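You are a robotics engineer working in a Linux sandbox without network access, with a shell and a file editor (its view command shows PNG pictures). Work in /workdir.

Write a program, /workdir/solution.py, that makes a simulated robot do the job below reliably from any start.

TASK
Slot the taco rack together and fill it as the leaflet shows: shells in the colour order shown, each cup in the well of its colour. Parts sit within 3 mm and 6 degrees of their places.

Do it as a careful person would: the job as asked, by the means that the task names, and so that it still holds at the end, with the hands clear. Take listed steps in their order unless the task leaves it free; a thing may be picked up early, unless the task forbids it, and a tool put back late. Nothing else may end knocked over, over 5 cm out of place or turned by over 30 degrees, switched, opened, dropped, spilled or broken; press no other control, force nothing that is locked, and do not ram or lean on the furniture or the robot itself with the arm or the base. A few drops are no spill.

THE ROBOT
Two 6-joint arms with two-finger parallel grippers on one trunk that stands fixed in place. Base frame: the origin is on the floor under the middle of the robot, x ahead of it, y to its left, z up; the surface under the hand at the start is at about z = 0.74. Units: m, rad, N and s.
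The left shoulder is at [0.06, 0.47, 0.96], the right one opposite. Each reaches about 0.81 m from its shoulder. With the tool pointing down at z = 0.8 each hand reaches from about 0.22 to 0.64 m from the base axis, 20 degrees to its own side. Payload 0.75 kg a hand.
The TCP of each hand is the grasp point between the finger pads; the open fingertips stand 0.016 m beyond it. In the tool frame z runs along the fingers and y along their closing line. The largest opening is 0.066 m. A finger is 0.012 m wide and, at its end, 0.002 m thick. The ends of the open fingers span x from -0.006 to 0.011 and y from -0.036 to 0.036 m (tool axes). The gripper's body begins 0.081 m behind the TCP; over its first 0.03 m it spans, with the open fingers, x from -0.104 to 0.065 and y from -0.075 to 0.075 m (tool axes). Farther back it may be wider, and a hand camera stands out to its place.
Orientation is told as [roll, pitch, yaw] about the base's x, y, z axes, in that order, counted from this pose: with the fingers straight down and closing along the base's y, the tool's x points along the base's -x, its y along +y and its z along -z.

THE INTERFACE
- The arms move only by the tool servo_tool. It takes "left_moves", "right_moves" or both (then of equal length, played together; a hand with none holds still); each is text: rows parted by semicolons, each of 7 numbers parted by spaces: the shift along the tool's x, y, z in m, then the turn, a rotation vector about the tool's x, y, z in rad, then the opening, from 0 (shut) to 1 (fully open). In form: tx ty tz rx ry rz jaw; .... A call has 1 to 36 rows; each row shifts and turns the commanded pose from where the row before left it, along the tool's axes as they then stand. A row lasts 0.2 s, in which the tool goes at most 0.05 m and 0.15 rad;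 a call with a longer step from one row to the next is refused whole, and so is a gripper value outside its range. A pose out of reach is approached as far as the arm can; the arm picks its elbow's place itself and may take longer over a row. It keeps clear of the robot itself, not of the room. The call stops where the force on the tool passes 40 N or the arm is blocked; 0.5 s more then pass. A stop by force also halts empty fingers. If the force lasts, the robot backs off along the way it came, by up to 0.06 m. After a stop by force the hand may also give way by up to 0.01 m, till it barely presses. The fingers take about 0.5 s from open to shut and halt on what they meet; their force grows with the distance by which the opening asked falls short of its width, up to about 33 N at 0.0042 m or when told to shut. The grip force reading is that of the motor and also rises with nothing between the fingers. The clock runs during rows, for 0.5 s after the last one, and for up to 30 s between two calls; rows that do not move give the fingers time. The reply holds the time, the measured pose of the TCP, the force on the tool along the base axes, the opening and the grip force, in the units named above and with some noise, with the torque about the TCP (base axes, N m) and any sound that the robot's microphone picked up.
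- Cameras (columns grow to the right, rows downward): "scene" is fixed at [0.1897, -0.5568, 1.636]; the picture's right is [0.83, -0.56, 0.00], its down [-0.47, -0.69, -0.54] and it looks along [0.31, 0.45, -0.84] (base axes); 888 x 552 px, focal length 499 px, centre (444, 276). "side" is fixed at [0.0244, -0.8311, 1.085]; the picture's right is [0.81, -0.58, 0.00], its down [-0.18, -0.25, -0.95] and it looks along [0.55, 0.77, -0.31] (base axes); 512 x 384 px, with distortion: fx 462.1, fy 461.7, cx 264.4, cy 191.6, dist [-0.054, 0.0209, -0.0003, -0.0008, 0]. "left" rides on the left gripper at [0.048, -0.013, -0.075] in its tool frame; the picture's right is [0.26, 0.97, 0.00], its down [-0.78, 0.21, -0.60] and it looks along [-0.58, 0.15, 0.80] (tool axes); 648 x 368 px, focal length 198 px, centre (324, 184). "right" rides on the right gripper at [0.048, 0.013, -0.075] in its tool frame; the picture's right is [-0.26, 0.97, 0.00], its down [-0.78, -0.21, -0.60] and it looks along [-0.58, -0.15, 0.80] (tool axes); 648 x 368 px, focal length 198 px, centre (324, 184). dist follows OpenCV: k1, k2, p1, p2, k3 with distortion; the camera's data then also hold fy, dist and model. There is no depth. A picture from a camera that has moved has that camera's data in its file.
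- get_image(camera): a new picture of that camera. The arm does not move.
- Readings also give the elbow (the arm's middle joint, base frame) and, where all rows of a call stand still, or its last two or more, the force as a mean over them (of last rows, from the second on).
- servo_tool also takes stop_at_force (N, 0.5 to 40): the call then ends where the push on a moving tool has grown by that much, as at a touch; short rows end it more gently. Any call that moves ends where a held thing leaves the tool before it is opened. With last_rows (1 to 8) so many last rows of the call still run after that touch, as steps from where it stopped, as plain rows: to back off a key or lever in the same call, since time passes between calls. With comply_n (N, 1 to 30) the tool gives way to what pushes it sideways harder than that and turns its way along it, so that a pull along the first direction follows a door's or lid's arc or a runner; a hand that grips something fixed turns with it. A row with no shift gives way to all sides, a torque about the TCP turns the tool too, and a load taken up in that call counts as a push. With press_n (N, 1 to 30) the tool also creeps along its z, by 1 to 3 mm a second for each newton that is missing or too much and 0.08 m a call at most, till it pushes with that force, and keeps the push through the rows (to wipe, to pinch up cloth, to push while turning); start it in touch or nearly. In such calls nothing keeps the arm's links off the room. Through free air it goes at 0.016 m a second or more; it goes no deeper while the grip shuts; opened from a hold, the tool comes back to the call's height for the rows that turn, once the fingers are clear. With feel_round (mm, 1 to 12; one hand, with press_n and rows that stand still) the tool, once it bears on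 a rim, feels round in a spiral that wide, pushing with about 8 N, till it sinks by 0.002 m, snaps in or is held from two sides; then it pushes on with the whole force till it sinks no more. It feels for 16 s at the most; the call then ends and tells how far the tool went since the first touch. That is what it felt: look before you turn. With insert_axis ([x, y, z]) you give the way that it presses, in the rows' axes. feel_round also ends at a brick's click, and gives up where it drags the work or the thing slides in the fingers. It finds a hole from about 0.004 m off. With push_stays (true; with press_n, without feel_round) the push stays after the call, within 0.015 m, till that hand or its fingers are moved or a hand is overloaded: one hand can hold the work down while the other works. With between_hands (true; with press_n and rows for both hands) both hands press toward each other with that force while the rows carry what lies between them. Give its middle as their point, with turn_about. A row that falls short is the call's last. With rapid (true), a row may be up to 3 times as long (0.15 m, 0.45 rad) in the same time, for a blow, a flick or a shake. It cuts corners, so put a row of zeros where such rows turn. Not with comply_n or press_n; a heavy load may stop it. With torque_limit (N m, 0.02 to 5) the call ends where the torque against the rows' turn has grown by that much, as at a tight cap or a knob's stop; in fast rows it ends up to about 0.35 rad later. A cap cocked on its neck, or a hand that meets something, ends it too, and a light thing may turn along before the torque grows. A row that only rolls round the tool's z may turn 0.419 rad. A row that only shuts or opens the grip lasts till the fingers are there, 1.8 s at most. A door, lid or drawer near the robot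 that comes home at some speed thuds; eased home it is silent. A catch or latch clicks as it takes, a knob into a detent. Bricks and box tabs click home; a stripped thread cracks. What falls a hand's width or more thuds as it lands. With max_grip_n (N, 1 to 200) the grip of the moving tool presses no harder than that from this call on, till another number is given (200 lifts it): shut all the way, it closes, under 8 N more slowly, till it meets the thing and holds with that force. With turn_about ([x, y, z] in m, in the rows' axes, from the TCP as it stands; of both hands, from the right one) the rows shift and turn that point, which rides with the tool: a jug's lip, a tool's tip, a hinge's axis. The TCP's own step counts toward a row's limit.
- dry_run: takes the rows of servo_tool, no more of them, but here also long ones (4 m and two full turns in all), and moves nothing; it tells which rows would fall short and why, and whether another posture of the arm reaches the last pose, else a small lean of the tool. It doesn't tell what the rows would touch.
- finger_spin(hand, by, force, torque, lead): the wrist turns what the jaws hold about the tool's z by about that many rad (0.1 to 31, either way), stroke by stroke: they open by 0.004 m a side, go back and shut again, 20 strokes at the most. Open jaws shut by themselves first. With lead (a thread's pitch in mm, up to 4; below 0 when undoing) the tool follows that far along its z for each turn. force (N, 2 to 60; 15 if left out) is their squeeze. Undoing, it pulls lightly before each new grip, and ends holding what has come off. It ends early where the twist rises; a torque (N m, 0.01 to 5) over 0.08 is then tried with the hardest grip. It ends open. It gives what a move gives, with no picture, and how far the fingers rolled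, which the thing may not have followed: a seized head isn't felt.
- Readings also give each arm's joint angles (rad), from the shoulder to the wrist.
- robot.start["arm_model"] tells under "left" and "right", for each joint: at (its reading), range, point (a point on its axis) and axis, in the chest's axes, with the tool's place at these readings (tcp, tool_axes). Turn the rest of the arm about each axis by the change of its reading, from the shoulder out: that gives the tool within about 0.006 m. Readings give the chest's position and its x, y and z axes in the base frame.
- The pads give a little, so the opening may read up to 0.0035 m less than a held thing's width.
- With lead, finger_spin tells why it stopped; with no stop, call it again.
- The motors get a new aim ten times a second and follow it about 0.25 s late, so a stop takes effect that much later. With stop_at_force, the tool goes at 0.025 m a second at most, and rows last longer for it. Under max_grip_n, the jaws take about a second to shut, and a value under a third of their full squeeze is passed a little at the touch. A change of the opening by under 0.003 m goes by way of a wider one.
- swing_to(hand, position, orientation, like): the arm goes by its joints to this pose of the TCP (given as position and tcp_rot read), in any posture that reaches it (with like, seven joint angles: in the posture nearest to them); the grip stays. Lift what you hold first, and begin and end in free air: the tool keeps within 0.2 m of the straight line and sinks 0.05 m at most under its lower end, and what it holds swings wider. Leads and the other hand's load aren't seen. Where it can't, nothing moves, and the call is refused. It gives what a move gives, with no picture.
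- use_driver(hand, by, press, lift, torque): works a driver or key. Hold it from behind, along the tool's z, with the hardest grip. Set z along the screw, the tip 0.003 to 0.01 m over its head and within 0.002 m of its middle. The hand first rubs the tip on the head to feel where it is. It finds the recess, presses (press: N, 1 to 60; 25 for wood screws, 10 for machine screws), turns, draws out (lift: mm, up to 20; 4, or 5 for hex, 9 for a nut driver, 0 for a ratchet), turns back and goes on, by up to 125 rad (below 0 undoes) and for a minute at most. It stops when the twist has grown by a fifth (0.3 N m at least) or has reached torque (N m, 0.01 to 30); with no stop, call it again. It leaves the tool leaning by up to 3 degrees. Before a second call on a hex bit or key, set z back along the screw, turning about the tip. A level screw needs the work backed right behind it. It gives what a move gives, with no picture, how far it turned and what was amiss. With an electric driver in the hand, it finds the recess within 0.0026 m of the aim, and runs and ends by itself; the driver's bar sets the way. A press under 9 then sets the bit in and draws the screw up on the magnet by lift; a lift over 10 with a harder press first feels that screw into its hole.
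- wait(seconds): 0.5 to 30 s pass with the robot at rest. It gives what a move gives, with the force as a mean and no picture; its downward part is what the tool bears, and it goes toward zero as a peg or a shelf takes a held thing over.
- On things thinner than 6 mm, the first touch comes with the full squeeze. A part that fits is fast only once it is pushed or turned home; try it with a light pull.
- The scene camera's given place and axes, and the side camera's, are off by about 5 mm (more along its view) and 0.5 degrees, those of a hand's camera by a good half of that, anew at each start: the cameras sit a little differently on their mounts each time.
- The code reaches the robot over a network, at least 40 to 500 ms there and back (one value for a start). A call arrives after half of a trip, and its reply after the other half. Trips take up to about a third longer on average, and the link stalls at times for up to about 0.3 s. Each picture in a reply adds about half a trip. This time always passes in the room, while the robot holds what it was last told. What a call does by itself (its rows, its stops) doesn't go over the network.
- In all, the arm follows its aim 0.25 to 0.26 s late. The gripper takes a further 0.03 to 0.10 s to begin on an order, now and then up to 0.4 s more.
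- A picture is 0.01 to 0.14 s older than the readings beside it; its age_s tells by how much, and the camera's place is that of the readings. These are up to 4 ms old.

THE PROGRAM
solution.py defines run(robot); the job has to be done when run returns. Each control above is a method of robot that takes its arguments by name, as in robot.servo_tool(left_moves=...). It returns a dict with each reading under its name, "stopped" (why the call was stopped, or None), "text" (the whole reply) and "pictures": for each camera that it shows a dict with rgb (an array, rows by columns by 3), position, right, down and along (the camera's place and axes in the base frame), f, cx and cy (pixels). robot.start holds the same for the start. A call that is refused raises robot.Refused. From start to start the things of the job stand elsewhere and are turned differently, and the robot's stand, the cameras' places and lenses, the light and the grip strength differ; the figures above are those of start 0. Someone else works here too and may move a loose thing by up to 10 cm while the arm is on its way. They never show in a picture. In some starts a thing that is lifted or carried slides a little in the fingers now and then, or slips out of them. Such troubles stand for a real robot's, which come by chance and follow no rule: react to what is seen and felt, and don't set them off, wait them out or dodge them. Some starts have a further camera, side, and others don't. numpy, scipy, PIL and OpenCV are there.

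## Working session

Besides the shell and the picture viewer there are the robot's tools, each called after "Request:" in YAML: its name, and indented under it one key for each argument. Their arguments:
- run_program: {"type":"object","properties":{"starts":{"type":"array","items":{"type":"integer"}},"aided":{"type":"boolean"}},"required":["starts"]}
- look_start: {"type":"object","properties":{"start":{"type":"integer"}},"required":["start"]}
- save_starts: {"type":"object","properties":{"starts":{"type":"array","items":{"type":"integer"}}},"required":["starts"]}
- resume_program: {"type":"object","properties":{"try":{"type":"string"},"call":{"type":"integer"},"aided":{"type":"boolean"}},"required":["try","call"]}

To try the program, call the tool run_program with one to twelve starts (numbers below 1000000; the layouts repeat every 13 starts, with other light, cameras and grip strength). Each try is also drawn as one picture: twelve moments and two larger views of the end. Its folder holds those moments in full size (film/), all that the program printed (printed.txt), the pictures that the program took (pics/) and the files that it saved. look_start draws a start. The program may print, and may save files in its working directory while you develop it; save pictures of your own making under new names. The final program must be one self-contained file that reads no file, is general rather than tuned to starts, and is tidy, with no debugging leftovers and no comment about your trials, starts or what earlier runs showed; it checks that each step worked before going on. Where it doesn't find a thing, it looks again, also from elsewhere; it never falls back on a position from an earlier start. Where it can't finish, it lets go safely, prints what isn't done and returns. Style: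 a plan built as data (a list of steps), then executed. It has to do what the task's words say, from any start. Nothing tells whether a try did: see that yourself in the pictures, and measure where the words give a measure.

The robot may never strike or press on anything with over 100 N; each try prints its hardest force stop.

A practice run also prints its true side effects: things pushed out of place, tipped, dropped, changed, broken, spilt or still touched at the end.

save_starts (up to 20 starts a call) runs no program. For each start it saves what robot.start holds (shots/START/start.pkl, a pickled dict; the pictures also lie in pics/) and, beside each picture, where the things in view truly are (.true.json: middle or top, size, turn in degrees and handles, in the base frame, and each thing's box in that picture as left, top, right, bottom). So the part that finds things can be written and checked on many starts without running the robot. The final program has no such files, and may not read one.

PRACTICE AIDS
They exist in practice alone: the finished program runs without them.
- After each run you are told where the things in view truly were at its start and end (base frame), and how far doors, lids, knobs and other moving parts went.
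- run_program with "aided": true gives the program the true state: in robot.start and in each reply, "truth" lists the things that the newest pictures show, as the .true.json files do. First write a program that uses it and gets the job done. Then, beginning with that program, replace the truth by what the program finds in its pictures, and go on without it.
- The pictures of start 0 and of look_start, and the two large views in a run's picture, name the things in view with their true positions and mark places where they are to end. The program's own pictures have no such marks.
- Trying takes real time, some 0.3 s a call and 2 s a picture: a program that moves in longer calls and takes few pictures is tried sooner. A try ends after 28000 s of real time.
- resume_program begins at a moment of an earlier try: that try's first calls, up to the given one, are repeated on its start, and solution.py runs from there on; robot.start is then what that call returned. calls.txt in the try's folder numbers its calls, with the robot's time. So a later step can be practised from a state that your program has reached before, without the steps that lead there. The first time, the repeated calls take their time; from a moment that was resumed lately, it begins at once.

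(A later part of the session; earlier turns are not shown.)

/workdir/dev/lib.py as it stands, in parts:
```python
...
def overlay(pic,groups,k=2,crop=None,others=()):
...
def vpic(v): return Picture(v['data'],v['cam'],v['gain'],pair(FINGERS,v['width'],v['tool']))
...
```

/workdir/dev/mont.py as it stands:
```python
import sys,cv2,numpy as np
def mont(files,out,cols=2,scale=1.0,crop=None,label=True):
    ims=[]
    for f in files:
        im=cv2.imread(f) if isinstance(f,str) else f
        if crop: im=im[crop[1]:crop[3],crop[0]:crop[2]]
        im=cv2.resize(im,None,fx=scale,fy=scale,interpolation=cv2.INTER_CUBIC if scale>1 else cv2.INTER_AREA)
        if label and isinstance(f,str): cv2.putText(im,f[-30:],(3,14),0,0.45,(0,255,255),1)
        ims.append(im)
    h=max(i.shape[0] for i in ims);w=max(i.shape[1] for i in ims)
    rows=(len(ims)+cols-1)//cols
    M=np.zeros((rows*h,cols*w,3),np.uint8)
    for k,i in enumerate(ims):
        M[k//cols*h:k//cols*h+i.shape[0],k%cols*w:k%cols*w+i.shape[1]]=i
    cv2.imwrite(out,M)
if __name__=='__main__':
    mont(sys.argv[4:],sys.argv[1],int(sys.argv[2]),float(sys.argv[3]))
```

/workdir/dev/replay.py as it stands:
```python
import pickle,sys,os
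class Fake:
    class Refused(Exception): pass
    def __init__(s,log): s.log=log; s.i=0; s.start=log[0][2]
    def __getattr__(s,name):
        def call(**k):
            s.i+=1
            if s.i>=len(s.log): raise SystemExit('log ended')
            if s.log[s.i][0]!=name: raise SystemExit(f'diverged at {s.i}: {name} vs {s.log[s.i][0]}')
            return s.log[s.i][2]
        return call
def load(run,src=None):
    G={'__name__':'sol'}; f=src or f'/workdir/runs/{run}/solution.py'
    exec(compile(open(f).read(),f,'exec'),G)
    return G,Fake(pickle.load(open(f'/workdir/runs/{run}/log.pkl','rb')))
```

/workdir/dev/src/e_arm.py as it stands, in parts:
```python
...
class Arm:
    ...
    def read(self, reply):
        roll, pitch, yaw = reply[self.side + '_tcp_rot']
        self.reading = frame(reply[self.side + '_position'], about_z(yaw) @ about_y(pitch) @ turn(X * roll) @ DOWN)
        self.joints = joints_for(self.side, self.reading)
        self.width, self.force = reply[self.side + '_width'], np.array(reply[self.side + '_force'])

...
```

Request:
run_program:
  starts: [7]
  aided: true

```text
start 7: the program ran to its end; ended at 139 s after 114 calls; force stops 0; side effects: none; picture: runs/008_start7/film.png
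truly, at the start (base frame, m): taco board middle [0.43, 0.017, 0.749], turned 6.0 degrees; cross foot middle [0.433, 0.231, 0.767], turned -78.0 degrees; notched rail middle [0.418, 0.299, 0.768], turned 12.0 degrees; cross foot middle [0.44, 0.196, 0.767], turned -78.0 degrees; notched rail middle [0.425, 0.265, 0.768], turned 12.0 degrees; taco shell middle [0.628, -0.449, 0.771], turned 63.0 degrees; taco shell middle [0.673, -0.29, 0.771], turned 87.0 degrees; taco shell middle [0.502, -0.281, 0.771], turned 92.0 degrees; taco shell middle [0.426, -0.408, 0.771], turned -123.0 degrees; guacamole cup middle [0.497, -0.199, 0.76], turned -17.0 degrees; salsa cup middle [0.339, -0.226, 0.76], turned 157.0 degrees; slotted holder middle [0.429, 0.248, 0.751], turned -78.0 degrees
truly, at the end (base frame, m): taco board middle [0.43, 0.017, 0.749], turned 6.0 degrees; cross foot middle [0.433, 0.231, 0.767], turned -78.0 degrees; notched rail middle [0.418, 0.299, 0.768], turned 12.0 degrees; cross foot middle [0.44, 0.196, 0.767], turned -78.0 degrees; notched rail middle [0.425, 0.265, 0.768], turned 12.0 degrees; taco shell middle [0.628, -0.449, 0.771], turned 63.0 degrees; taco shell middle [0.673, -0.29, 0.771], turned 87.0 degrees; taco shell middle [0.502, -0.281, 0.771], turned 92.0 degrees; taco shell middle [0.426, -0.408, 0.771], turned -123.0 degrees; guacamole cup middle [0.497, -0.199, 0.76], turned -17.0 degrees; salsa cup middle [0.339, -0.226, 0.76], turned 157.0 degrees; slotted holder middle [0.429, 0.248, 0.751], turned -78.0 degrees; taco rack leaflet middle [0.764, -0.008, 0.873], turned -100.0 degrees
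[114] wall 129 cpu 1
```

```bash
cd /workdir; sed -e 's/  */ /g' runs/008_start7/notes.txt | cut -c1-170
```

```text
[2] wait [-0.49 1.52 -6.9 -8.77 13.79 15.48]
[3] wait [-0.25 2. -5.09 -8.28 11.57 14.78]
[4] wait [-0.25 2.43 -4.66 -7.62 11.69 14.16]
[5] all [0. 0. 0. 0. 0. 0.] [-0.44 2.55 -4.13 -7.44 11.13 13.69] mm [-1.4 0.5 -0.6] deg [ 0.54 0.52 -0.38]
[6] all [2. 6. 4. 2. 2. 2.] [ 0.08 2.38 8.76 -4.14 -0.35 12.46] mm [-2.1 2.2 -4. ] deg [ 0.65 0.51 -0.57]
[7] all [ 4. 12. 8. 4. 4. 4.] [ 1.09 10.97 8.65 -0.94 7.49 5.47] mm [-2.1 4.6 -8. ] deg [ 1.41 0.8 -0.07]
[8] all [ 6. 18. 12. 6. 6. 6.] [ 4.22 12.6 15.85 2.87 7.31 9.43] mm [ -1.7 7.8 -10.7] deg [ 2.01 0.9 -0.21]
[9] all [ 8. 24. 16. 8. 8. 8.] [ 6.52 24.65 16.46 6.34 13.69 12.87] mm [ -1.4 10.8 -16.4] deg [ 3.1 1.29 -0.24]
[10] all [10. 30. 20. 10. 10. 10.] [ 8.53 28.24 18. 6.66 14.32 15.14] mm [ -1.1 12.2 -18.5] deg [ 3.43 1.45 -0.24]
[11] all [12. 36. 24. 12. 12. 12.] [10.61 35.19 18.97 6.79 15.54 17.85] mm [ -0.9 13.8 -22. ] deg [ 3.92 1.72 -0.25]
[12] all [10. 30. 20. 10. 10. 10.] [10.39 35.21 22.14 8.82 14.78 17.44] mm [ -1.2 14.6 -22.8] deg [ 4.09 1.72 -0.31]
[13] all [ 8. 24. 16. 8. 8. 8.] [ 8.3 35.43 21.4 8.83 15.93 15.62] mm [ -1.9 14. -22.7] deg [ 4.09 1.72 -0.31]
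[14] all [ 6. 18. 12. 6. 6. 6.] [ 8.36 35.16 21.3 1.35 12.57 16.45] mm [ -2.7 12.9 -22.9] deg [ 3.71 1.96 -0.22]
[15] all [ 4. 12. 8. 4. 4. 4.] [ 5.21 34.28 14.38 1.08 11.24 10.84] mm [ -2.5 9.7 -20.5] deg [ 3.16 1.69 -0.11]
[16] all [2. 6. 4. 2. 2. 2.] [ 2.18 31.11 9.36 0.84 12.49 8.38] mm [ -2.7 7.4 -17.6] deg [ 2.77 1.47 -0.12]
[17] all [0. 0. 0. 0. 0. 0.] [ 1.03 25.67 7.91 -0.32 12.31 7.92] mm [ -2.8 6.2 -14.7] deg [ 2.39 1.3 -0.14]
[18] all [-2. -6. -4. -2. -2. -2.] [-1.2 21.28 2.5 -2.15 9.82 4.78] mm [ -2.6 3.2 -11.1] deg [ 1.68 1.02 -0.1 ]
[19] all [ -4. -12. -8. -4. -4. -4.] [-3.03 13.08 1.09 -3.33 5.43 -0.26] mm [-2.6 0.9 -6.8] deg [0.87 0.69 0.02]
[20] all [ -6. -18. -12. -6. -6. -6.] [-5.11 6.98 -8.48 -4.72 6.11 0.19] mm [-1.8 -2.6 -1.1] deg [ 0.11 0.29 -0.08]
[21] all [ -8. -24. -16. -8. -8. -8.] [ -8.8 3.83 -11.84 -4.82 7.03 -5.12] mm [-2.6 -4.6 1.4] deg [-0.27 0.12 0.02]
[22] all [-10. -30. -20. -10. -10. -10.] [-10.19 -4.41 -13.61 -8.31 2.69 -8.12] mm [-2.8 -6.9 5.8] deg [-1.13 -0.12 0.1 ]
[23] all [-12. -36. -24. -12. -12. -12.] [-12.64 -8.34 -20.44 -9.46 1.51 -9.39] mm [-2.6 -9.9 9.8] deg [-1.77 -0.41 0.03]
[24] all [-10. -30. -20. -10. -10. -10.] [-13.56 -11.38 -19.09 -9.07 -6.45 -9.84] mm [ -2.5 -11.4 11.1] deg [-2.25 -0.64 -0.15]
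[25] all [ -8. -24. -16. -8. -8. -8.] [-10. -11.27 -18.05 -10.02 -4.19 -6.37] mm [-1.6 -9.7 10.6] deg [-2.04 -0.52 -0.07]
[26] all [ -6. -18. -12. -6. -6. -6.] [ -9.86 -11.23 -12.08 -10.19 -4.77 -6.08] mm [-2.5 -8.2 8.7] deg [-1.77 -0.35 -0.08]
[27] all [ -4. -12. -8. -4. -4. -4.] [ -8.33 -11.94 -7.54 -5.87 -3.63 -5.35] mm [-2.1 -6.1 7.8] deg [-1.4 -0.4 -0.11]
[28] all [-2. -6. -4. -2. -2. -2.] [-3.62 -4.95 -6.9 -8.32 5.27 2.83] mm [-1.6 -2.7 3.9] deg [-0.48 0.12 -0.06]
[29] all [0. 0. 0. 0. 0. 0.] [-3.39 -3.35 -1.02 -3.48 4.67 3.82] mm [-1.8 -0.8 1.6] deg [ 0. 0.12 -0.23]
[30] all [2. 6. 4. 2. 2. 2.] [ 0.4 4.51 0.86 -4.87 6.52 10.1 ] mm [-1.3 1.5 -2.8] deg [ 0.65 0.52 -0.28]
[31] j4 [0. 0. 0. 0. 0. 0.] [-0. 6.07 0.19 -3.41 8.28 6.76] mm [-1.3 1.7 -3.3] deg [ 0.76 0.52 -0.13]
[32] j4 [0. 0. 0. 0. 2. 0.] [-0. 6.07 0.19 -3.41 8.28 6.76] mm [-1.3 1.7 -3.3] deg [ 0.76 0.52 -0.13]
[33] j4 [0. 0. 0. 0. 4. 0.] [ 0.15 5.73 0.75 -3.66 7.41 8.87] mm [-1.3 1.7 -3.3] deg [ 0.76 0.52 -0.24]
[34] j4 [0. 0. 0. 0. 6. 0.] [-0.09 6.09 -0.2 -3.76 8.04 8.87] mm [-1.3 1.5 -3.2] deg [ 0.76 0.52 -0.24]
[35] j4 [0. 0. 0. 0. 8. 0.] [-0.37 6.2 0.45 -3.73 15.02 8.43] mm [-2. 2.9 -3.6] deg [ 1.14 0.69 -0.11]
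[36] j4 [ 0. 0. 0. 0. 10. 0.] [-0.37 6.2 0.45 -3.73 15.02 8.43] mm [-2. 2.9 -3.6] deg [ 1.14 0.69 -0.11]
[37] j4 [0. 0. 0. 0. 8. 0.] [-0.37 6.2 0.45 -3.73 15.02 8.43] mm [-2. 2.9 -3.6] deg [ 1.14 0.69 -0.11]
[38] j4 [0. 0. 0. 0. 6. 0.] [-0.49 6.45 0.04 -3.75 15.21 8.37] mm [-2. 2.8 -3.6] deg [ 1.14 0.69 -0.11]
[39] j4 [0. 0. 0. 0. 4. 0.] [-0.49 6.45 0.04 -3.75 15.21 8.37] mm [-2. 2.8 -3.6] deg [ 1.14 0.69 -0.11]
[40] j4 [0. 0. 0. 0. 2. 0.] [-0.42 6.86 -0.62 -3.82 15.42 8.55] mm [-1.9 2.7 -3.6] deg [ 1.14 0.69 -0.11]
[41] j4 [0. 0. 0. 0. 0. 0.] [-0.12 7.38 -1.63 -4.21 12.64 9.17] mm [-1.5 2. -3.5] deg [ 0.97 0.63 -0.17]
[42] j4 [-0. -0. -0. -0. -2. -0.] [ 0.07 7.4 -2.02 -4.33 12.93 9.52] mm [-1.4 2. -3.4] deg [ 0.97 0.63 -0.17]
[43] j4 [-0. -0. -0. -0. -4. -0.] [-0.05 7.65 -2.43 -4.35 13.11 9.46] mm [-1.4 1.9 -3.4] deg [ 0.97 0.63 -0.17]
[44] j4 [-0. -0. -0. -0. -6. -0.] [-0.03 6.99 -0.68 -3.18 6.03 6.59] mm [-1. 1.1 -3.4] deg [ 0.65 0.46 -0.17]
[45] j4 [-0. -0. -0. -0. -8. -0.] [-0.15 7.24 -1.09 -3.2 6.21 6.53] mm [-1. 1. -3.4] deg [ 0.65 0.46 -0.17]
[46] j4 [ -0. -0. -0. -0. -10. -0.] [-0.82 7.58 -2.04 -2.15 1.24 5.45] mm [-0.6 -0.3 -3.1] deg [ 0.38 0.29 -0.26]
[47] j4 [-0. -0. -0. -0. -8. -0.] [-0.41 6.88 -0.55 -3.22 -2.12 8.1 ] mm [-0.6 -0.5 -3.2] deg [ 0.27 0.29 -0.42]
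[48] j4 [-0. -0. -0. -0. -6. -0.] [-0.29 6.77 -0. -3.13 -2.57 8.04] mm [-0.6 -0.4 -3.3] deg [ 0.27 0.29 -0.42]
[49] j4 [-0. -0. -0. -0. -4. -0.] [-0.85 7.51 -0.82 -2.15 -0.46 6.97] mm [-0.7 -0.3 -3.4] deg [ 0.38 0.29 -0.38]
[50] j4 [-0. -0. -0. -0. -2. -0.] [-0.93 7.25 -0.02 -2.01 -0.94 6.67] mm [-0.8 -0.2 -3.5] deg [ 0.38 0.29 -0.38]
[51] j4 [0. 0. 0. 0. 0. 0.] [-0.58 7.15 -0.57 -3.18 5.63 6.93] mm [-1.2 0.9 -3.5] deg [ 0.65 0.46 -0.23]
[52] j4 [0. 0. 0. 0. 2. 0.] [-0.58 7.15 -0.57 -3.18 5.63 6.93] mm [-1.2 0.9 -3.5] deg [ 0.65 0.46 -0.23]
[53] j0 [0. 0. 0. 0. 0. 0.] [-0.58 7.15 -0.57 -3.18 5.63 6.93] mm [-1.2 0.9 -3.5] deg [ 0.65 0.46 -0.23]
[54] j0 [2. 0. 0. 0. 0. 0.] [-0.7 7.4 -0.98 -3.2 5.82 6.88] mm [-1.2 0.8 -3.5] deg [ 0.65 0.46 -0.23]
[55] j0 [4. 0. 0. 0. 0. 0.] [ 0.3 7.57 -1.14 -4.5 5.88 5.73] mm [-1. 1. -3.6] deg [ 0.59 0.52 -0.07]
[56] j0 [6. 0. 0. 0. 0. 0.] [ 3.83 6.47 2.12 -4.51 2.76 5.62] mm [ 0. 2.3 -4. ] deg [0.54 0.52 0.08]
[57] j0 [8. 0. 0. 0. 0. 0.] [ 5.26 6.35 2.32 -4.41 2.87 5. ] mm [ 0.5 2.8 -4. ] deg [0.54 0.52 0.19]
[58] j0 [10. 0. 0. 0. 0. 0.] [ 7.79 6.9 1.68 -2.48 4.26 4.42] mm [ 1.7 3.8 -4. ] deg [0.65 0.46 0.35]
[59] j0 [8. 0. 0. 0. 0. 0.] [ 7.79 7.04 1.82 -2.41 4. 4.3 ] mm [ 1.7 3.8 -4.1] deg [0.65 0.46 0.35]
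[60] j0 [6. 0. 0. 0. 0. 0.] [ 7.79 7.19 1.96 -2.34 3.74 4.18] mm [ 1.7 3.8 -4.2] deg [0.65 0.46 0.35]
[61] j0 [4. 0. 0. 0. 0. 0.] [ 6.62 6.95 2.72 -2.33 2.99 4.8 ] mm [ 1.2 3.5 -4.3] deg [0.65 0.46 0.23]
[62] j0 [2. 0. 0. 0. 0. 0.] [ 5.99 6.92 2.51 -3.7 3.15 6.95] mm [ 0.8 3.2 -4.3] deg [0.65 0.52 0.12]
[63] j0 [0. 0. 0. 0. 0. 0.] [ 2.44 7.66 1.68 -3.64 3.41 6.43] mm [-0.4 2. -4.4] deg [ 0.65 0.52 -0.05]
[64] j0 [-2. -0. -0. -0. -0. -0.] [-1.14 7.64 1.35 -3.51 4.24 4.96] mm [-1.7 1. -4.3] deg [ 0.65 0.52 -0.17]
[65] j0 [-4. -0. -0. -0. -0. -0.] [-1.33 7.48 1.6 -3.46 4.21 4.72] mm [-1.8 1. -4.3] deg [ 0.65 0.52 -0.17]
[66] j0 [-6. -0. -0. -0. -0. -0.] [-2.41 7.05 2.55 -2.48 2.75 5.82] mm [-2.1 0.7 -4.3] deg [ 0.65 0.46 -0.34]
[67] j0 [-8. -0. -0. -0. -0. -0.] [-5.23 6.41 2.97 -3.82 2.96 7.77] mm [-3.4 -0.1 -4.2] deg [ 0.65 0.51 -0.57]
[68] j0 [-10. -0. -0. -0. -0. -0.] [-7.45 7.66 0.95 -3.98 3.75 7.88] mm [-4. -1.1 -4.2] deg [ 0.65 0.51 -0.68]
[69] j0 [-8. -0. -0. -0. -0. -0.] [-7.64 7.5 1.2 -3.93 3.72 7.64] mm [-4.1 -1.1 -4.2] deg [ 0.65 0.51 -0.68]
[70] j0 [-6. -0. -0. -0. -0. -0.] [-7.64 7.5 1.2 -3.93 3.72 7.64] mm [-4.1 -1.1 -4.2] deg [ 0.65 0.51 -0.68]
[71] j0 [-4. -0. -0. -0. -0. -0.] [-6.68 8.28 -0.04 -3.26 5.71 8.3 ] mm [-3.6 -0.7 -4.2] deg [ 0.76 0.51 -0.65]
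[72] j0 [-2. -0. -0. -0. -0. -0.] [-4.93 7.62 1.4 -2.77 5.68 5.68] mm [-3.1 0.2 -4.3] deg [ 0.76 0.51 -0.42]
[73] j0 [0. 0. 0. 0. 0. 0.] [-2.17 6.79 2.38 -2.97 4.99 7.41] mm [-2.2 1.1 -4.2] deg [ 0.76 0.52 -0.36]
[74] j0 [2. 0. 0. 0. 0. 0.] [-1.85 6.69 2.53 -3. 4.84 7.7 ] mm [-2.1 1.2 -4.2] deg [ 0.76 0.52 -0.36]
[75] cycle [0. 0. 0. 0. 0. 0.] [-2.14 -2.17 -3.16 -6.66 2.16 3.3 ] mm [-1.3 -1.6 1.6] deg [-0.27 0.18 -0.1 ]
[76] cycle [0. 0. 0. 0. 0. 0.] [-0.97 -1.19 -3.39 -4.95 1.95 5.09] mm [-0.6 -1.2 1.3] deg [-0.16 0.12 -0.17]
[77] cycle [0. 0. 0. 0. 0. 0.] [-1. -0.36 -2.17 -7.23 2.38 7.65] mm [-1.2 -0.9 0.4] deg [-0.05 0.29 -0.25]
[78] cycle [0. 0. 0. 0. 0. 0.] [-1.04 -2.9 0.58 -5.54 0.2 7.54] mm [-1.2 -0.6 0.9] deg [-0.11 0.18 -0.33]
[79] cycle [0. 0. 0. 0. 0. 0.] [-4.04 -2.21 2.07 -1.13 -1.99 -1.23] mm [-1.8 -1.2 0.4] deg [-0.16 0. -0.17]
[80] rand [ 0.8 -1.4 -2.8 -2.9 1.9 2.5] [-0.31 -3.2 -1.28 -7.5 4.61 9.95] mm [-1.2 -0.2 1.4] deg [ 0. 0.29 -0.29]
[81] rand [ 0.6 1.4 0.3 2.6 1.9 -3. ] [-2.24 -2.74 1.08 -1.03 0.43 -1.04] mm [-1.1 -0.5 0.9] deg [-0.11 0. -0.04]
[82] rand [ 2.1 -2.8 1.4 -1.9 2.2 0.2] [-0.1 -5.91 0.12 -5.57 10.41 6.61] mm [-1.4 1.3 2.2] deg [ 0.22 0.29 -0.04]
[83] rand [-1.2 -0.5 -2.8 -2.3 1. 0.9] [ -2.31 -10.39 2.32 -9.67 -0.17 3.74] mm [-2.3 -1.2 3.7] deg [-0.59 0.18 -0.1 ]
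[84] rand [ 0.7 -0.7 3. 2.9 1.1 0.9] [-0.59 -3.71 3.74 -2.62 2.8 7.51] mm [-1.3 1. 0.4] deg [ 0.22 0.17 -0.32]
[85] rand [ 1.1 -0.7 -2.2 1.3 0.2 -1.1] [ 1.17 -5.22 2.71 -4.79 -0.68 6.42] mm [-0.5 0.4 1.4] deg [-0.16 0.12 -0.17]
[86] rand [-0.1 2.3 2.6 -0.9 0.4 -1.1] [-3.73 -0.36 2.65 -5.45 7.25 2.7 ] mm [-3.1 0.6 -1.1] deg [ 0.38 0.46 -0.09]
[87] rand [ 0.6 -1. -0.7 2.3 -1.6 0.7] [ 0.87 -4.43 -2.6 -7.81 -0.36 10.08] mm [-0.2 -1.2 2.5] deg [-0.38 0.12 -0.31]
[88] fast [0. 0. 0. 0. 0. 0.] [-3.25 -3.72 -6.67 -7.78 4.4 6.22] mm [-1.4 -2.6 3.3] deg [-0.38 0.12 -0.25]
[89] fast [0. 0. 0. 0. 0. 0.] [-2.86 -5.06 -0.86 -8.94 3.68 4.06] mm [-2.3 -1.2 2.1] deg [-0.27 0.29 -0.1 ]
[90] fast [0. 0. 0. 0. 0. 0.] [-4.93 -0.33 -3.9 -2.75 0.57 1.92] mm [-1.6 -2.6 1.2] deg [-0.22 0. -0.31]
[91] fast [0. 0. 0. 0. 0. 0.] [-0.72 -7.85 -1.5 -9.31 -0.15 9.17] mm [-1.1 -1.6 3.7] deg [-0.54 0.12 -0.31]
[92] fast [0. 0. 0. 0. 0. 0.] [ 0.81 -6.64 -0.15 -11.55 -0.35 9.25] mm [-1.1 -0.9 2.6] deg [-0.49 0.29 -0.18]
[93] zero [0. 0. 0. 0. 0. 0.] [ 0.54 -5.8 0.69 -9.6 1.23 9.29] mm [-1.2 -0.3 2. ] deg [-0.27 0.29 -0.21]
[94] zero [0. 0. 0. 0. 0. 0.] [ 1.32 -5.63 1.04 -11.85 1.27 11.15] mm [-1.3 -0.1 1.7] deg [-0.27 0.41 -0.21]
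[95] zero [0. 0. 0. 0. 0. 0.] [ 1.32 -5.35 1.32 -11.26 1.66 10.66] mm [-1.3 0.1 1.5] deg [-0.22 0.41 -0.19]
[96] down [ 1.56 -5.58 2.42 -11.09 0.77 10.55] mm [-1.3 0.3 1.3] deg [-0.22 0.41 -0.19]
[97] down [ 1.75 -8.19 -0.14 -13.16 9.38 15.31] mm [-1.6 1. 3. ] deg [ 0. 0.52 -0.23]
[98] down [ 0.9 -6.22 -1.1 -12.13 10.2 14.67] mm [-1.7 0.8 2.4] deg [ 0.11 0.52 -0.25]
[99] down [ 1.67 -8.01 1.43 -12.03 9.54 14.26] mm [-1.7 1.5 2.5] deg [ 0.11 0.52 -0.19]
[100] down [ 1.52 -5.82 -1.4 -12.28 10.14 14.52] mm [-1.4 0.9 2.3] deg [ 0.11 0.52 -0.19]
[101] down [ 1.67 -7.21 2.39 -11.8 7.82 13.78] mm [-1.7 1.5 1.9] deg [ 0.11 0.52 -0.19]
[102] down [ 1.18 -6.11 3.49 -9.63 6.45 11.46] mm [-1.7 1.6 1.2] deg [ 0.16 0.46 -0.17]
[103] down [ 0.63 -6.44 3.28 -9.93 6.78 12.28] mm [-1.9 1.4 1.4] deg [ 0.16 0.46 -0.23]
[104] down [ 0.97 -7.19 5.69 -9.46 5.41 10.95] mm [-2. 1.9 1.1] deg [ 0.16 0.46 -0.17]
[105] down [ 1.87 -7.65 4.57 -10.57 5.64 13. ] mm [-1.6 1.8 1.6] deg [ 0.11 0.46 -0.19]
[106] down [ 1.39 -6.04 2.14 -9.48 6.49 11.22] mm [-1.3 1.3 1.6] deg [ 0.11 0.4 -0.13]
[107] down [ 1.54 -4.89 -2.23 -12.24 11.66 15.01] mm [-1.2 1. 2.1] deg [ 0.22 0.52 -0.15]
[108] down [ 0.92 -6.92 2.11 -9.73 7.74 13.19] mm [-1.5 1.3 2. ] deg [ 0.16 0.4 -0.23]
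[109] down [ 1.14 -8.25 3.59 -10.54 5.92 15.81] mm [-1.6 1.3 2.2] deg [ 0.11 0.4 -0.36]
[110] clock: 129.5
left_position: [0.301, 0.2996, 0.9439]
left_tcp_rot: [0.016, 0.01, -0.003]
left_force: [2.5, -2.0, -0.9]
left_ft_torque: [-0.03, -0.12, -0.04]
left_width: 0.0659
left_finger_force: 0.0
left_joint angles: [0.621, -0.115, 0.0, 2.103, -0.007, 1.173, 0.62]
left_elbow: [0.08, 0.4561, 1.2651]
right_position: [0.3617, -0.2079, 1.0551]
right_tcp_rot: [-0.012, 0.009, 0.005]
right_force: [-1.1, -0.1, 0.5]
right_ft_torque: [-0.01, 0.04, -0.01]
right_width: 0.0659
right_finger_force: 0.1
right_joint angles: [0.716, 0.147, 0.0, 1.403, -0.002, 1.609, 0.71]
right_elbow: [0.137, -0.4029, 1.248]
c
[112] cycle [0. 0. 0. 0. 0. 0.] [ 0.63 5.74 2.41 -2.95 -4.11 -0.07] mm [-0.5 0.2 -3.5] deg [0.11 0.29 0.04]
[113] cycle [0. 0. 0. 0. 0. 0.] [-0.23 3.41 -0.12 -4.59 -0.51 -0.43] mm [-0.8 -0.3 -1.8] deg [-0. 0.29 0.11]
[114] cycle [0. 0. 0. 0. 0. 0.] [-1.97 2.2 2.95 -6.09 1.87 -0.8 ] mm [-2.3 0.3 -2.3] deg [0.16 0.46 0.12]
[114] wall 129 cpu 1
```

```bash
cd /workdir; cat dev/t8.py; python - <<'E'
exec(open('/workdir/dev/lib.py').read())
D=pickle.load(open('dev/v7.pkl','rb'))
for run,V in D.items():
    print(run,[(k,v['i'],v['side'][0],round(v['width'],3),[f[0] for f in v['fits']]) for k,v in enumerate(V) if v['i']>36])
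V=D['007_start20']
ims=[overlay(vpic(v),[],2,(150,0,500,368)) for v in V if v['i']>36 and v['side']=='left'][:6]
mont(ims,'dev/v/a.png',3,1)
E
```

```text
import sys; sys.path.insert(0,'dev')
from replay import *
out={}
for run in('007_start7','007_start20'):
    G,rb=load(run); V=[]; look=G['Arm'].look; ref=G['refine']; cur={}
    def lk(self):
        p=look(self); cur[self.side]=self; V.append(dict(i=rb.i,side=self.side,data=rb.log[rb.i][2]['pictures'][self.side],truth=rb.log[rb.i][2].get('truth'),cam=p.pose,gain=self.gain,tool=self.tool,width=self.width,ltool=cur['left'].tool,lwidth=cur['left'].width,fits=[])); return p
    def rf(pic,parts,prior,*a,**k):
        f=ref(pic,parts,prior,*a,**k); n=[n for n in('BOARD','FOOT','RAIL') if G[n] is parts[0][0]]
        if n: V[-1]['fits'].append((n[0],prior,f.pose,f.support))
        return f
    G['Arm'].look=lk; G['refine']=rf
    G['main'](G['Spy'](rb)); out[run]=V
pickle.dump(out,open('dev/v7.pkl','wb'))
007_start7 [(14, 39, 'l', 0.034, ['FOOT']), (15, 45, 'l', 0.034, ['FOOT']), (16, 53, 'l', 0.004, ['FOOT']), (17, 56, 'r', 0.066, []), (18, 60, 'l', 0.004, ['FOOT', 'BOARD']), (19, 66, 'l', 0.004, ['FOOT', 'BOARD']), (20, 79, 'l', 0.004, ['FOOT']), (21, 87, 'l', 0.004, ['FOOT']), (22, 92, 'l', 0.066, ['BOARD', 'FOOT']), (23, 97, 'l', 0.034, ['FOOT']), (24, 100, 'l', 0.034, ['FOOT']), (25, 106, 'l', 0.004, ['FOOT']), (26, 109, 'l', 0.004, ['FOOT', 'BOARD']), (27, 115, 'l', 0.004, ['FOOT', 'BOARD']), (28, 126, 'l', 0.004, ['FOOT']), (29, 134, 'l', 0.004, ['FOOT']), (30, 139, 'l', 0.066, ['BOARD', 'FOOT']), (31, 144, 'l', 0.034, ['RAIL']), (32, 146, 'l', 0.034, ['RAIL']), (33, 151, 'l', 0.004, ['RAIL']), (34, 154, 'r', 0.066, []), (35, 156, 'r', 0.066, []), (36, 158, 'r', 0.066, []), (37, 162, 'l', 0.004, ['RAIL', 'BOARD']),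 (38, 168, 'l', 0.004, ['RAIL', 'BOARD']), (39, 185, 'l', 0.004, ['RAIL']), (40, 186, 'l', 0.004, ['RAIL']), (41, 191, 'l', 0.066, ['BOARD', 'RAIL']), (42, 196, 'l', 0.034, ['RAIL']), (43, 202, 'l', 0.034, ['RAIL']), (44, 210, 'l', 0.004, ['RAIL']), (45, 213, 'l', 0.004, ['RAIL', 'BOARD']), (46, 219, 'l', 0.004, ['RAIL', 'BOARD']), (47, 237, 'l', 0.004, ['RAIL']), (48, 238, 'l', 0.004, ['RAIL']), (49, 243, 'l', 0.066, ['BOARD', 'RAIL'])]
007_start20 [(14, 39, 'l', 0.034, ['FOOT']), (15, 42, 'l', 0.034, ['FOOT']), (16, 50, 'l', 0.004, ['FOOT']), (17, 53, 'r', 0.066, []), (18, 57, 'l', 0.004, ['FOOT', 'BOARD']), (19, 63, 'l', 0.004, ['FOOT', 'BOARD']), (20, 76, 'l', 0.004, ['FOOT']), (21, 84, 'l', 0.004, ['FOOT']), (22, 89, 'l', 0.066, ['BOARD', 'FOOT']), (23, 94, 'l', 0.034, ['FOOT']), (24, 98, 'l', 0.034, ['FOOT']), (25, 102, 'l', 0.004, ['FOOT']), (26, 105, 'l', 0.004, ['FOOT', 'BOARD']), (27, 111, 'l', 0.004, ['FOOT', 'BOARD']), (28, 124, 'l', 0.004, ['FOOT']), (29, 125, 'l', 0.004, ['FOOT']), (30, 130, 'l', 0.066, ['BOARD', 'FOOT']), (31, 135, 'l', 0.034, ['RAIL']), (32, 141, 'l', 0.034, ['RAIL']), (33, 148, 'l', 0.004, ['RAIL']), (34, 151, 'r', 0.066, []), (35, 153, 'r', 0.066, []), (36, 155, 'r', 0.066, []), (37, 159, 'l', 0.004, ['RAIL', 'BOARD']), (38, 161, 'l', 0.004, ['RAIL', 'BOARD']), (39, 181, 'l', 0.004, ['RAIL']), (40, 187, 'l', 0.004, ['RAIL']), (41, 192, 'l', 0.066, ['BOARD', 'RAIL']), (42, 197, 'l', 0.034, ['RAIL']), (43, 200, 'l', 0.034, ['RAIL']), (44, 205, 'l', 0.004, ['RAIL']), (45, 208, 'l', 0.004, ['RAIL', 'BOARD']), (46, 210, 'l', 0.004, ['RAIL', 'BOARD']), (47, 228, 'l', 0.004, ['RAIL']), (48, 236, 'l', 0.004, ['RAIL']), (49, 241, 'l', 0.066, ['BOARD', 'RAIL'])]
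```

View /workdir/dev/v/a.png

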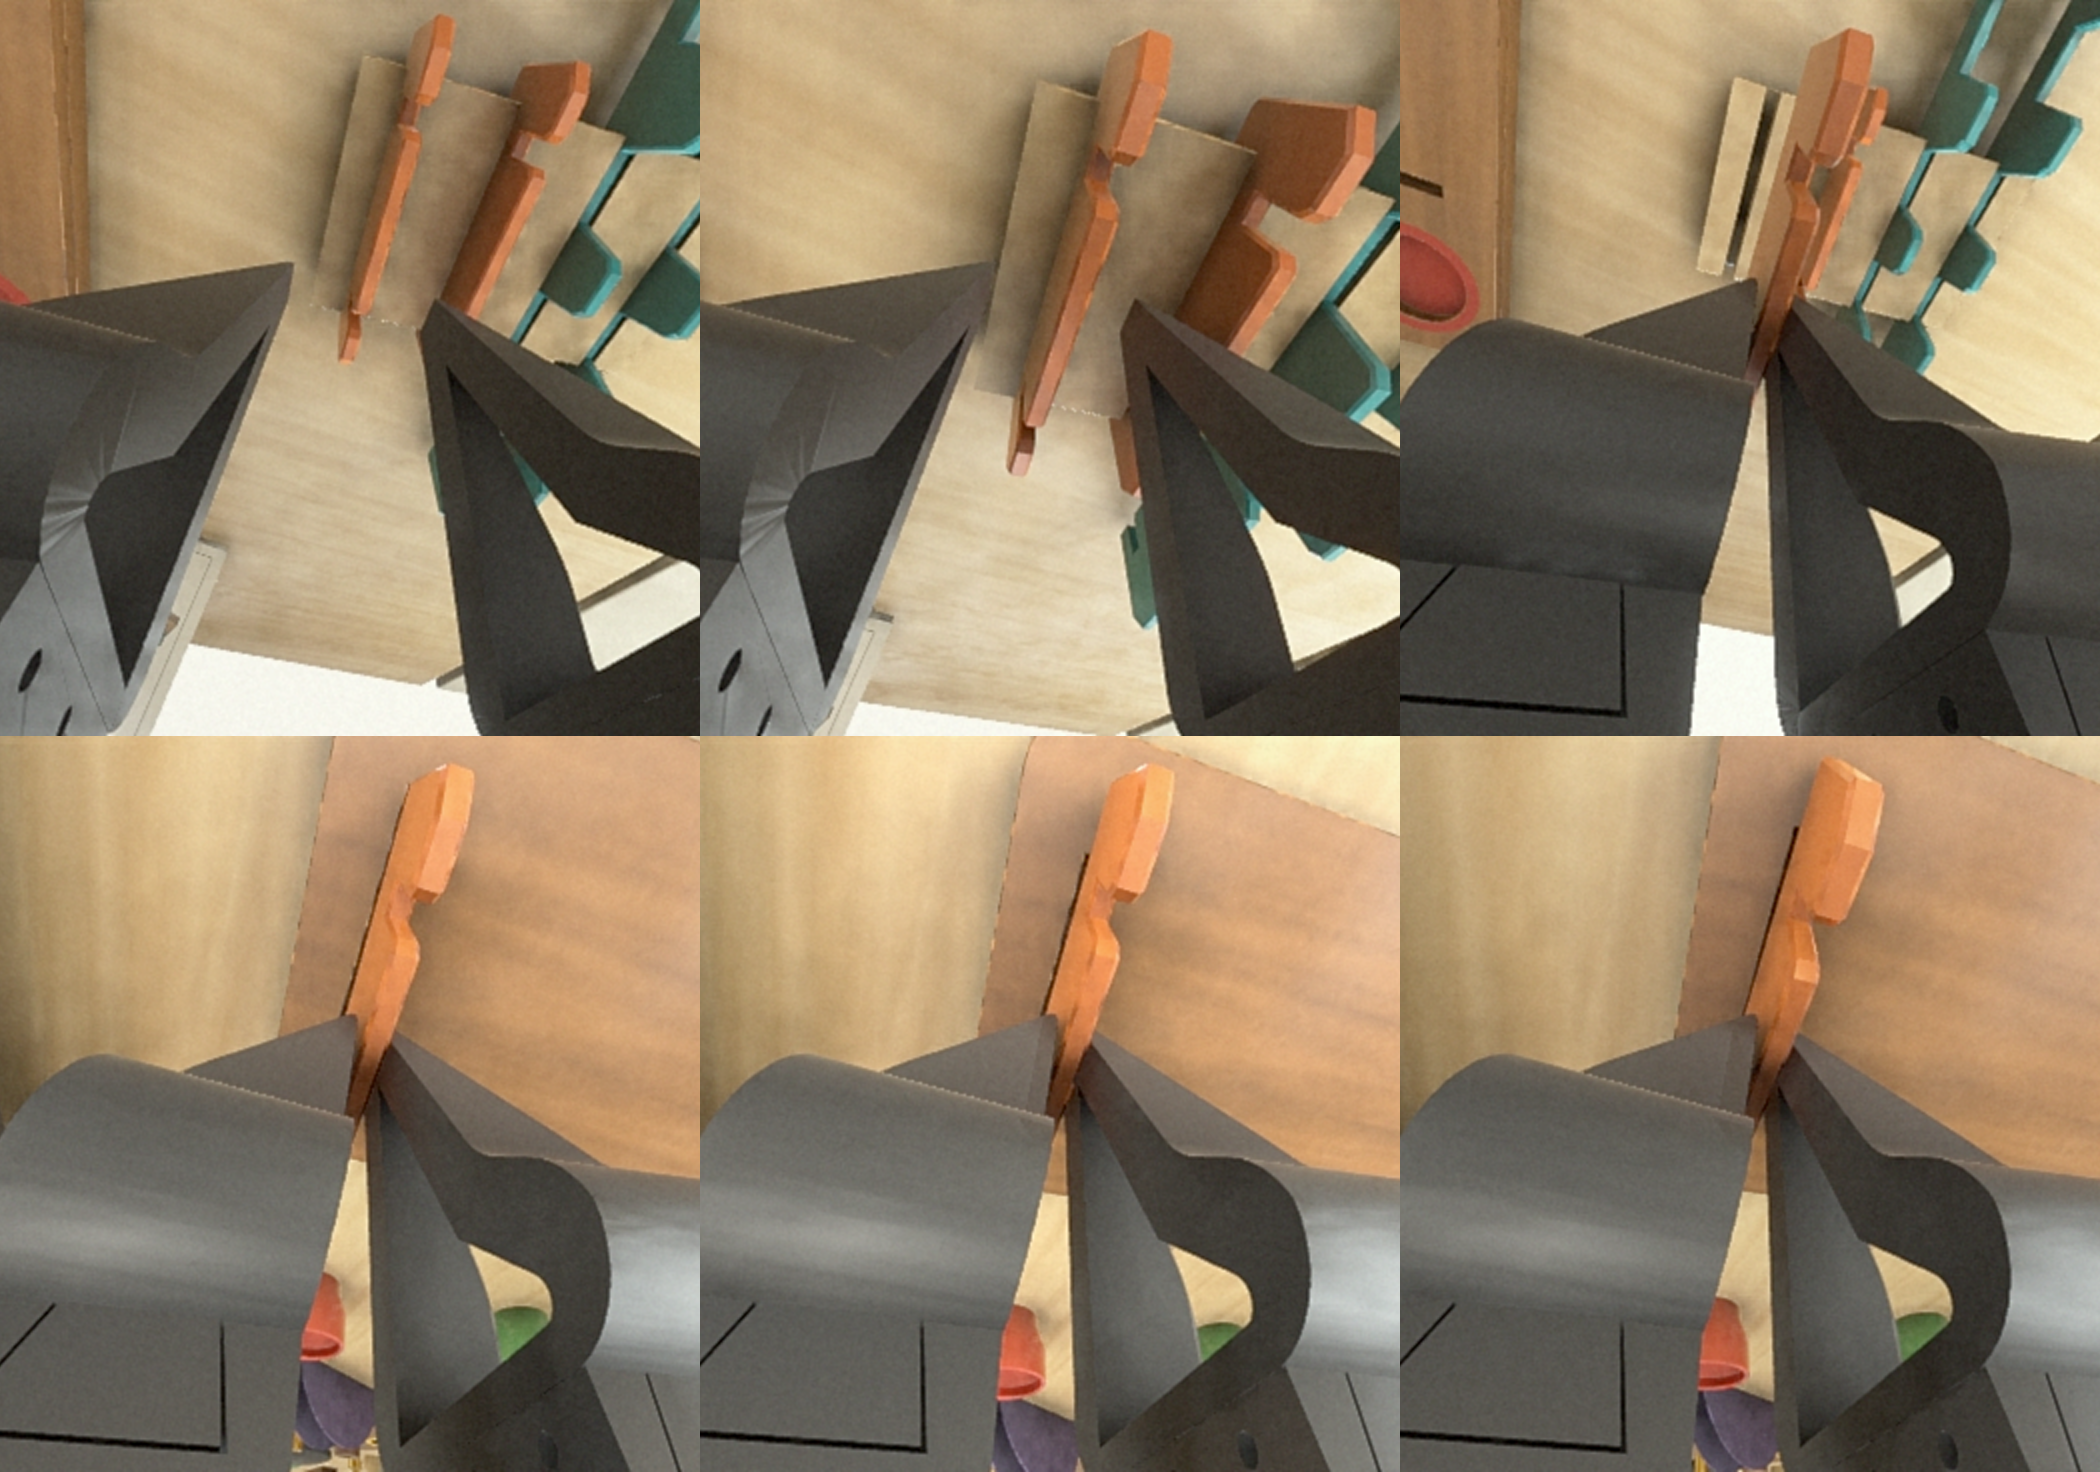

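```bash
cd /workdir; cat dev/mont.py; ls runs/003_start7/pics/*.png | tr '\n' ' '; cat runs/004_start6/printed.txt | tail -30 | cut -c1-200; python - <<'E'
import cv2,sys
sys.path.insert(0,'dev')
from mont import mont
ims=[cv2.imread(f'runs/003_start7/pics/{n}.png') for n in('082_right','085_right','087_right','073_left','076_left','079_right')]
mont([i for i in ims if i is not None],'dev/v/a.png',2,1.5)
E
```

```text
import sys,cv2,numpy as np
def mont(files,out,cols=2,scale=1.0,crop=None,label=True):
    ims=[]
    for f in files:
        im=cv2.imread(f) if isinstance(f,str) else f
        if crop: im=im[crop[1]:crop[3],crop[0]:crop[2]]
        im=cv2.resize(im,None,fx=scale,fy=scale,interpolation=cv2.INTER_CUBIC if scale>1 else cv2.INTER_AREA)
        if label and isinstance(f,str): cv2.putText(im,f[-30:],(3,14),0,0.45,(0,255,255),1)
        ims.append(im)
    h=max(i.shape[0] for i in ims);w=max(i.shape[1] for i in ims)
    rows=(len(ims)+cols-1)//cols
    M=np.zeros((rows*h,cols*w,3),np.uint8)
    for k,i in enumerate(ims):
        M[k//cols*h:k//cols*h+i.shape[0],k%cols*w:k%cols*w+i.shape[1]]=i
    cv2.imwrite(out,M)
if __name__=='__main__':
    mont(sys.argv[4:],sys.argv[1],int(sys.argv[2]),float(sys.argv[3]))
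runs/003_start7/pics/000_left.png runs/003_start7/pics/000_right.png runs/003_start7/pics/000_scene.png runs/003_start7/pics/000_side.png runs/003_start7/pics/005_left.png runs/003_start7/pics/007_left.png runs/003_start7/pics/066_left.png runs/003_start7/pics/068_left.png runs/003_start7/pics/071_left.png runs/003_start7/pics/073_left.png runs/003_start7/pics/076_left.png runs/003_start7/pics/078_left.png runs/003_start7/pics/082_right.png runs/003_start7/pics/085_right.png runs/003_start7/pics/087_right.png runs/003_start7/pics/088_scene.png runs/003_start7/pics/089_side.png right_ft_torque: [-0.01, -0.03, -0.02]
right_width: 0.0658
right_finger_force: 0.0
right_joint angles: [0.614, 1.044, 0.0, 0.836, 0.009, 1.257, -0.96]
right_elbow: [0.2959, -0.3029, 1.059]
right joints allow a turn about the tool's z of: [4.014, -2.094]
chest position: [0.0001, -0.0, 0.9601]
chest axes: [[1.0, 0.0, 0.0], [0.0, 1.0, 0.0], [0.0, 0.0, 1.0]]
stopped in row 11 (right hand): the force on the tool changed by as much as was asked; the commanded pose now lies on the row's line, as far along as the tool got
zero right t 12.9 p [ 0.5294 -0.1371  0.7683] err mm [-0.4 -0.2  0. ] deg [0.57 0.06 0.01] F [5.2, 3.5, 2.8] w 0.0658 0.0 None [] 0.8s
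up right t 13.7 p [ 0.5289 -0.1374  0.7682] err mm [-0.9 -0.5 -3.1] deg [ 0.52  0.29 -0.1 ] F [4.2, 3.8, -0.8] w 0.0658 0.0 None [] 0.9s
shut right t 15.6 p [ 0.5293 -0.1415  0.7683] err mm [-0.5 -4.6 -3. ] deg [ 0.3   0.8  -2.11] F [5.2, 3.3, 0.7] w 0.0223 33.0 None [] 2.0s
drag right t 17.2 p [ 0.5256 -0.1264  0.7716] err mm [ 0.8 -7.5  0.3] deg [ 0.23  0.63 -0.79] F [-5.8, -6.1, -1.7] w 0.022 33.1 None [] 1.8s
[{'name': 'taco board', 'centre': [0.513, -0.001, 0.751], 'size': [0.34, 0.146, 0.018], 'yaw': -84.0, 'tilt': 1, 'foot_top_z': [0.74, 0.762]}]
drag right t 18.9 p [ 0.5207 -0.1084  0.772 ] err mm [ 0.9 -7.5  0.7] deg [ 0.23  0.51 -0.79] F [-6.0, -6.6, -1.8] w 0.022 32.6 None [] 1.8s
[{'name': 'taco board', 'centre': [0.507, 0.017, 0.751], 'size': [0.34, 0.146, 0.018], 'yaw': -84.0, 'tilt': 1, 'foot_top_z': [0.74, 0.762]}]
drag right t 20.6 p [ 0.5166 -0.0899  0.7729] err mm [ 1.8 -7.   1.6] deg [ 0.12  0.51 -0.73] F [-6.5, -6.6, -2.4] w 0.022 33.0 None [] 1.8s
[{'name': 'taco board', 'centre': [0.502, 0.036, 0.752], 'size': [0.34, 0.146, 0.018], 'yaw': -84.0, 'tilt': 1, 'foot_top_z': [0.74, 0.763]}]
drag right t 22.3 p [ 0.5129 -0.0758  0.7723] err mm [  3.1 -10.9   1. ] deg [ 0.12  0.51 -0.79] F [-5.6, -6.3, -1.2] w 0.022 33.1 None [] 2.0s
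[{'name': 'taco board', 'centre': [0.498, 0.05, 0.751], 'size': [0.34, 0.146, 0.018], 'yaw': -84.0, 'tilt': 1, 'foot_top_z': [0.74, 0.762]}]
turn right t 23.6 p [ 0.5122 -0.076   0.7681] err mm [  2.4 -11.1  -3.2] deg [ 0.06  0.53 -4.11] F [6.3, 5.3, 3.2] w 0.0223 33.4 None [] 1.4s
[{'name': 'taco board', 'centre': [0.487, 0.048, 0.749], 'size': [0.34, 0.146, 0.018], 'yaw': -79.0, 'tilt': 0, 'foot_top_z': [0.74, 0.758]}]
turn right t 24.8 p [ 0.5119 -0.0753  0.7709] err mm [  2.1 -10.4  -0.4] deg [ 0.    0.42 -3.08] F [-5.1, -4.8, -2.3] w 0.022 32.8 None [] 1.7s
[{'name': 'taco board', 'centre': [0.467, 0.043, 0.75], 'size': [0.34, 0.146, 0.018], 'yaw': -70.0, 'tilt': 0, 'foot_top_z': [0.74, 0.76]}]
turn right t 26.1 p [ 0.512  -0.0749  0.7721] err mm [  2.2 -10.    0.8] deg [-0.01  0.56 -2.45] F [-5.7, -4.1, -2.9] w 0.022 33.1 None [] 1.8s
[{'name': 'taco board', 'centre': [0.45, 0.035, 0.751], 'size': [0.34, 0.146, 0.018], 'yaw': -60.0, 'tilt': 1, 'foot_top_z': [0.74, 0.762]}]
turn right t 27.4 p [ 0.5118 -0.075   0.7684] err mm [  2.  -10.1  -2.9] deg [-0.03  0.59 -4.86] F [3.7, 3.1, 0.9] w 0.0223 33.1 None [] 1.7s
[{'name': 'taco board', 'centre': [0.438, 0.028, 0.749], 'size': [0.34, 0.146, 0.018], 'yaw': -54.0, 'tilt': 0, 'foot_top_z': [0.74, 0.758]}]
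open right t 29.6 p [ 0.5089 -0.0726  0.7686] err mm [-0.9 -7.7 -2.7] deg [-0.12  0.68 -0.27] F [-1.6, -1.2, 0.2] w 0.0661 0.1 None [] 2.0s
up right t 31.3 p [ 0.4592 -0.12    0.8833] err mm [-0.6 -5.1 -8. ] deg [-0.09  0.63  0.01] F [4.6, 4.0, -1.1] w 0.0661 0.0 None [] 1.7s[ WARN:0@0.071] global loadsave.cpp:275 findDecoder imread_('runs/003_start7/pics/079_right.png'): can't open/read file: check file path/integrity
```

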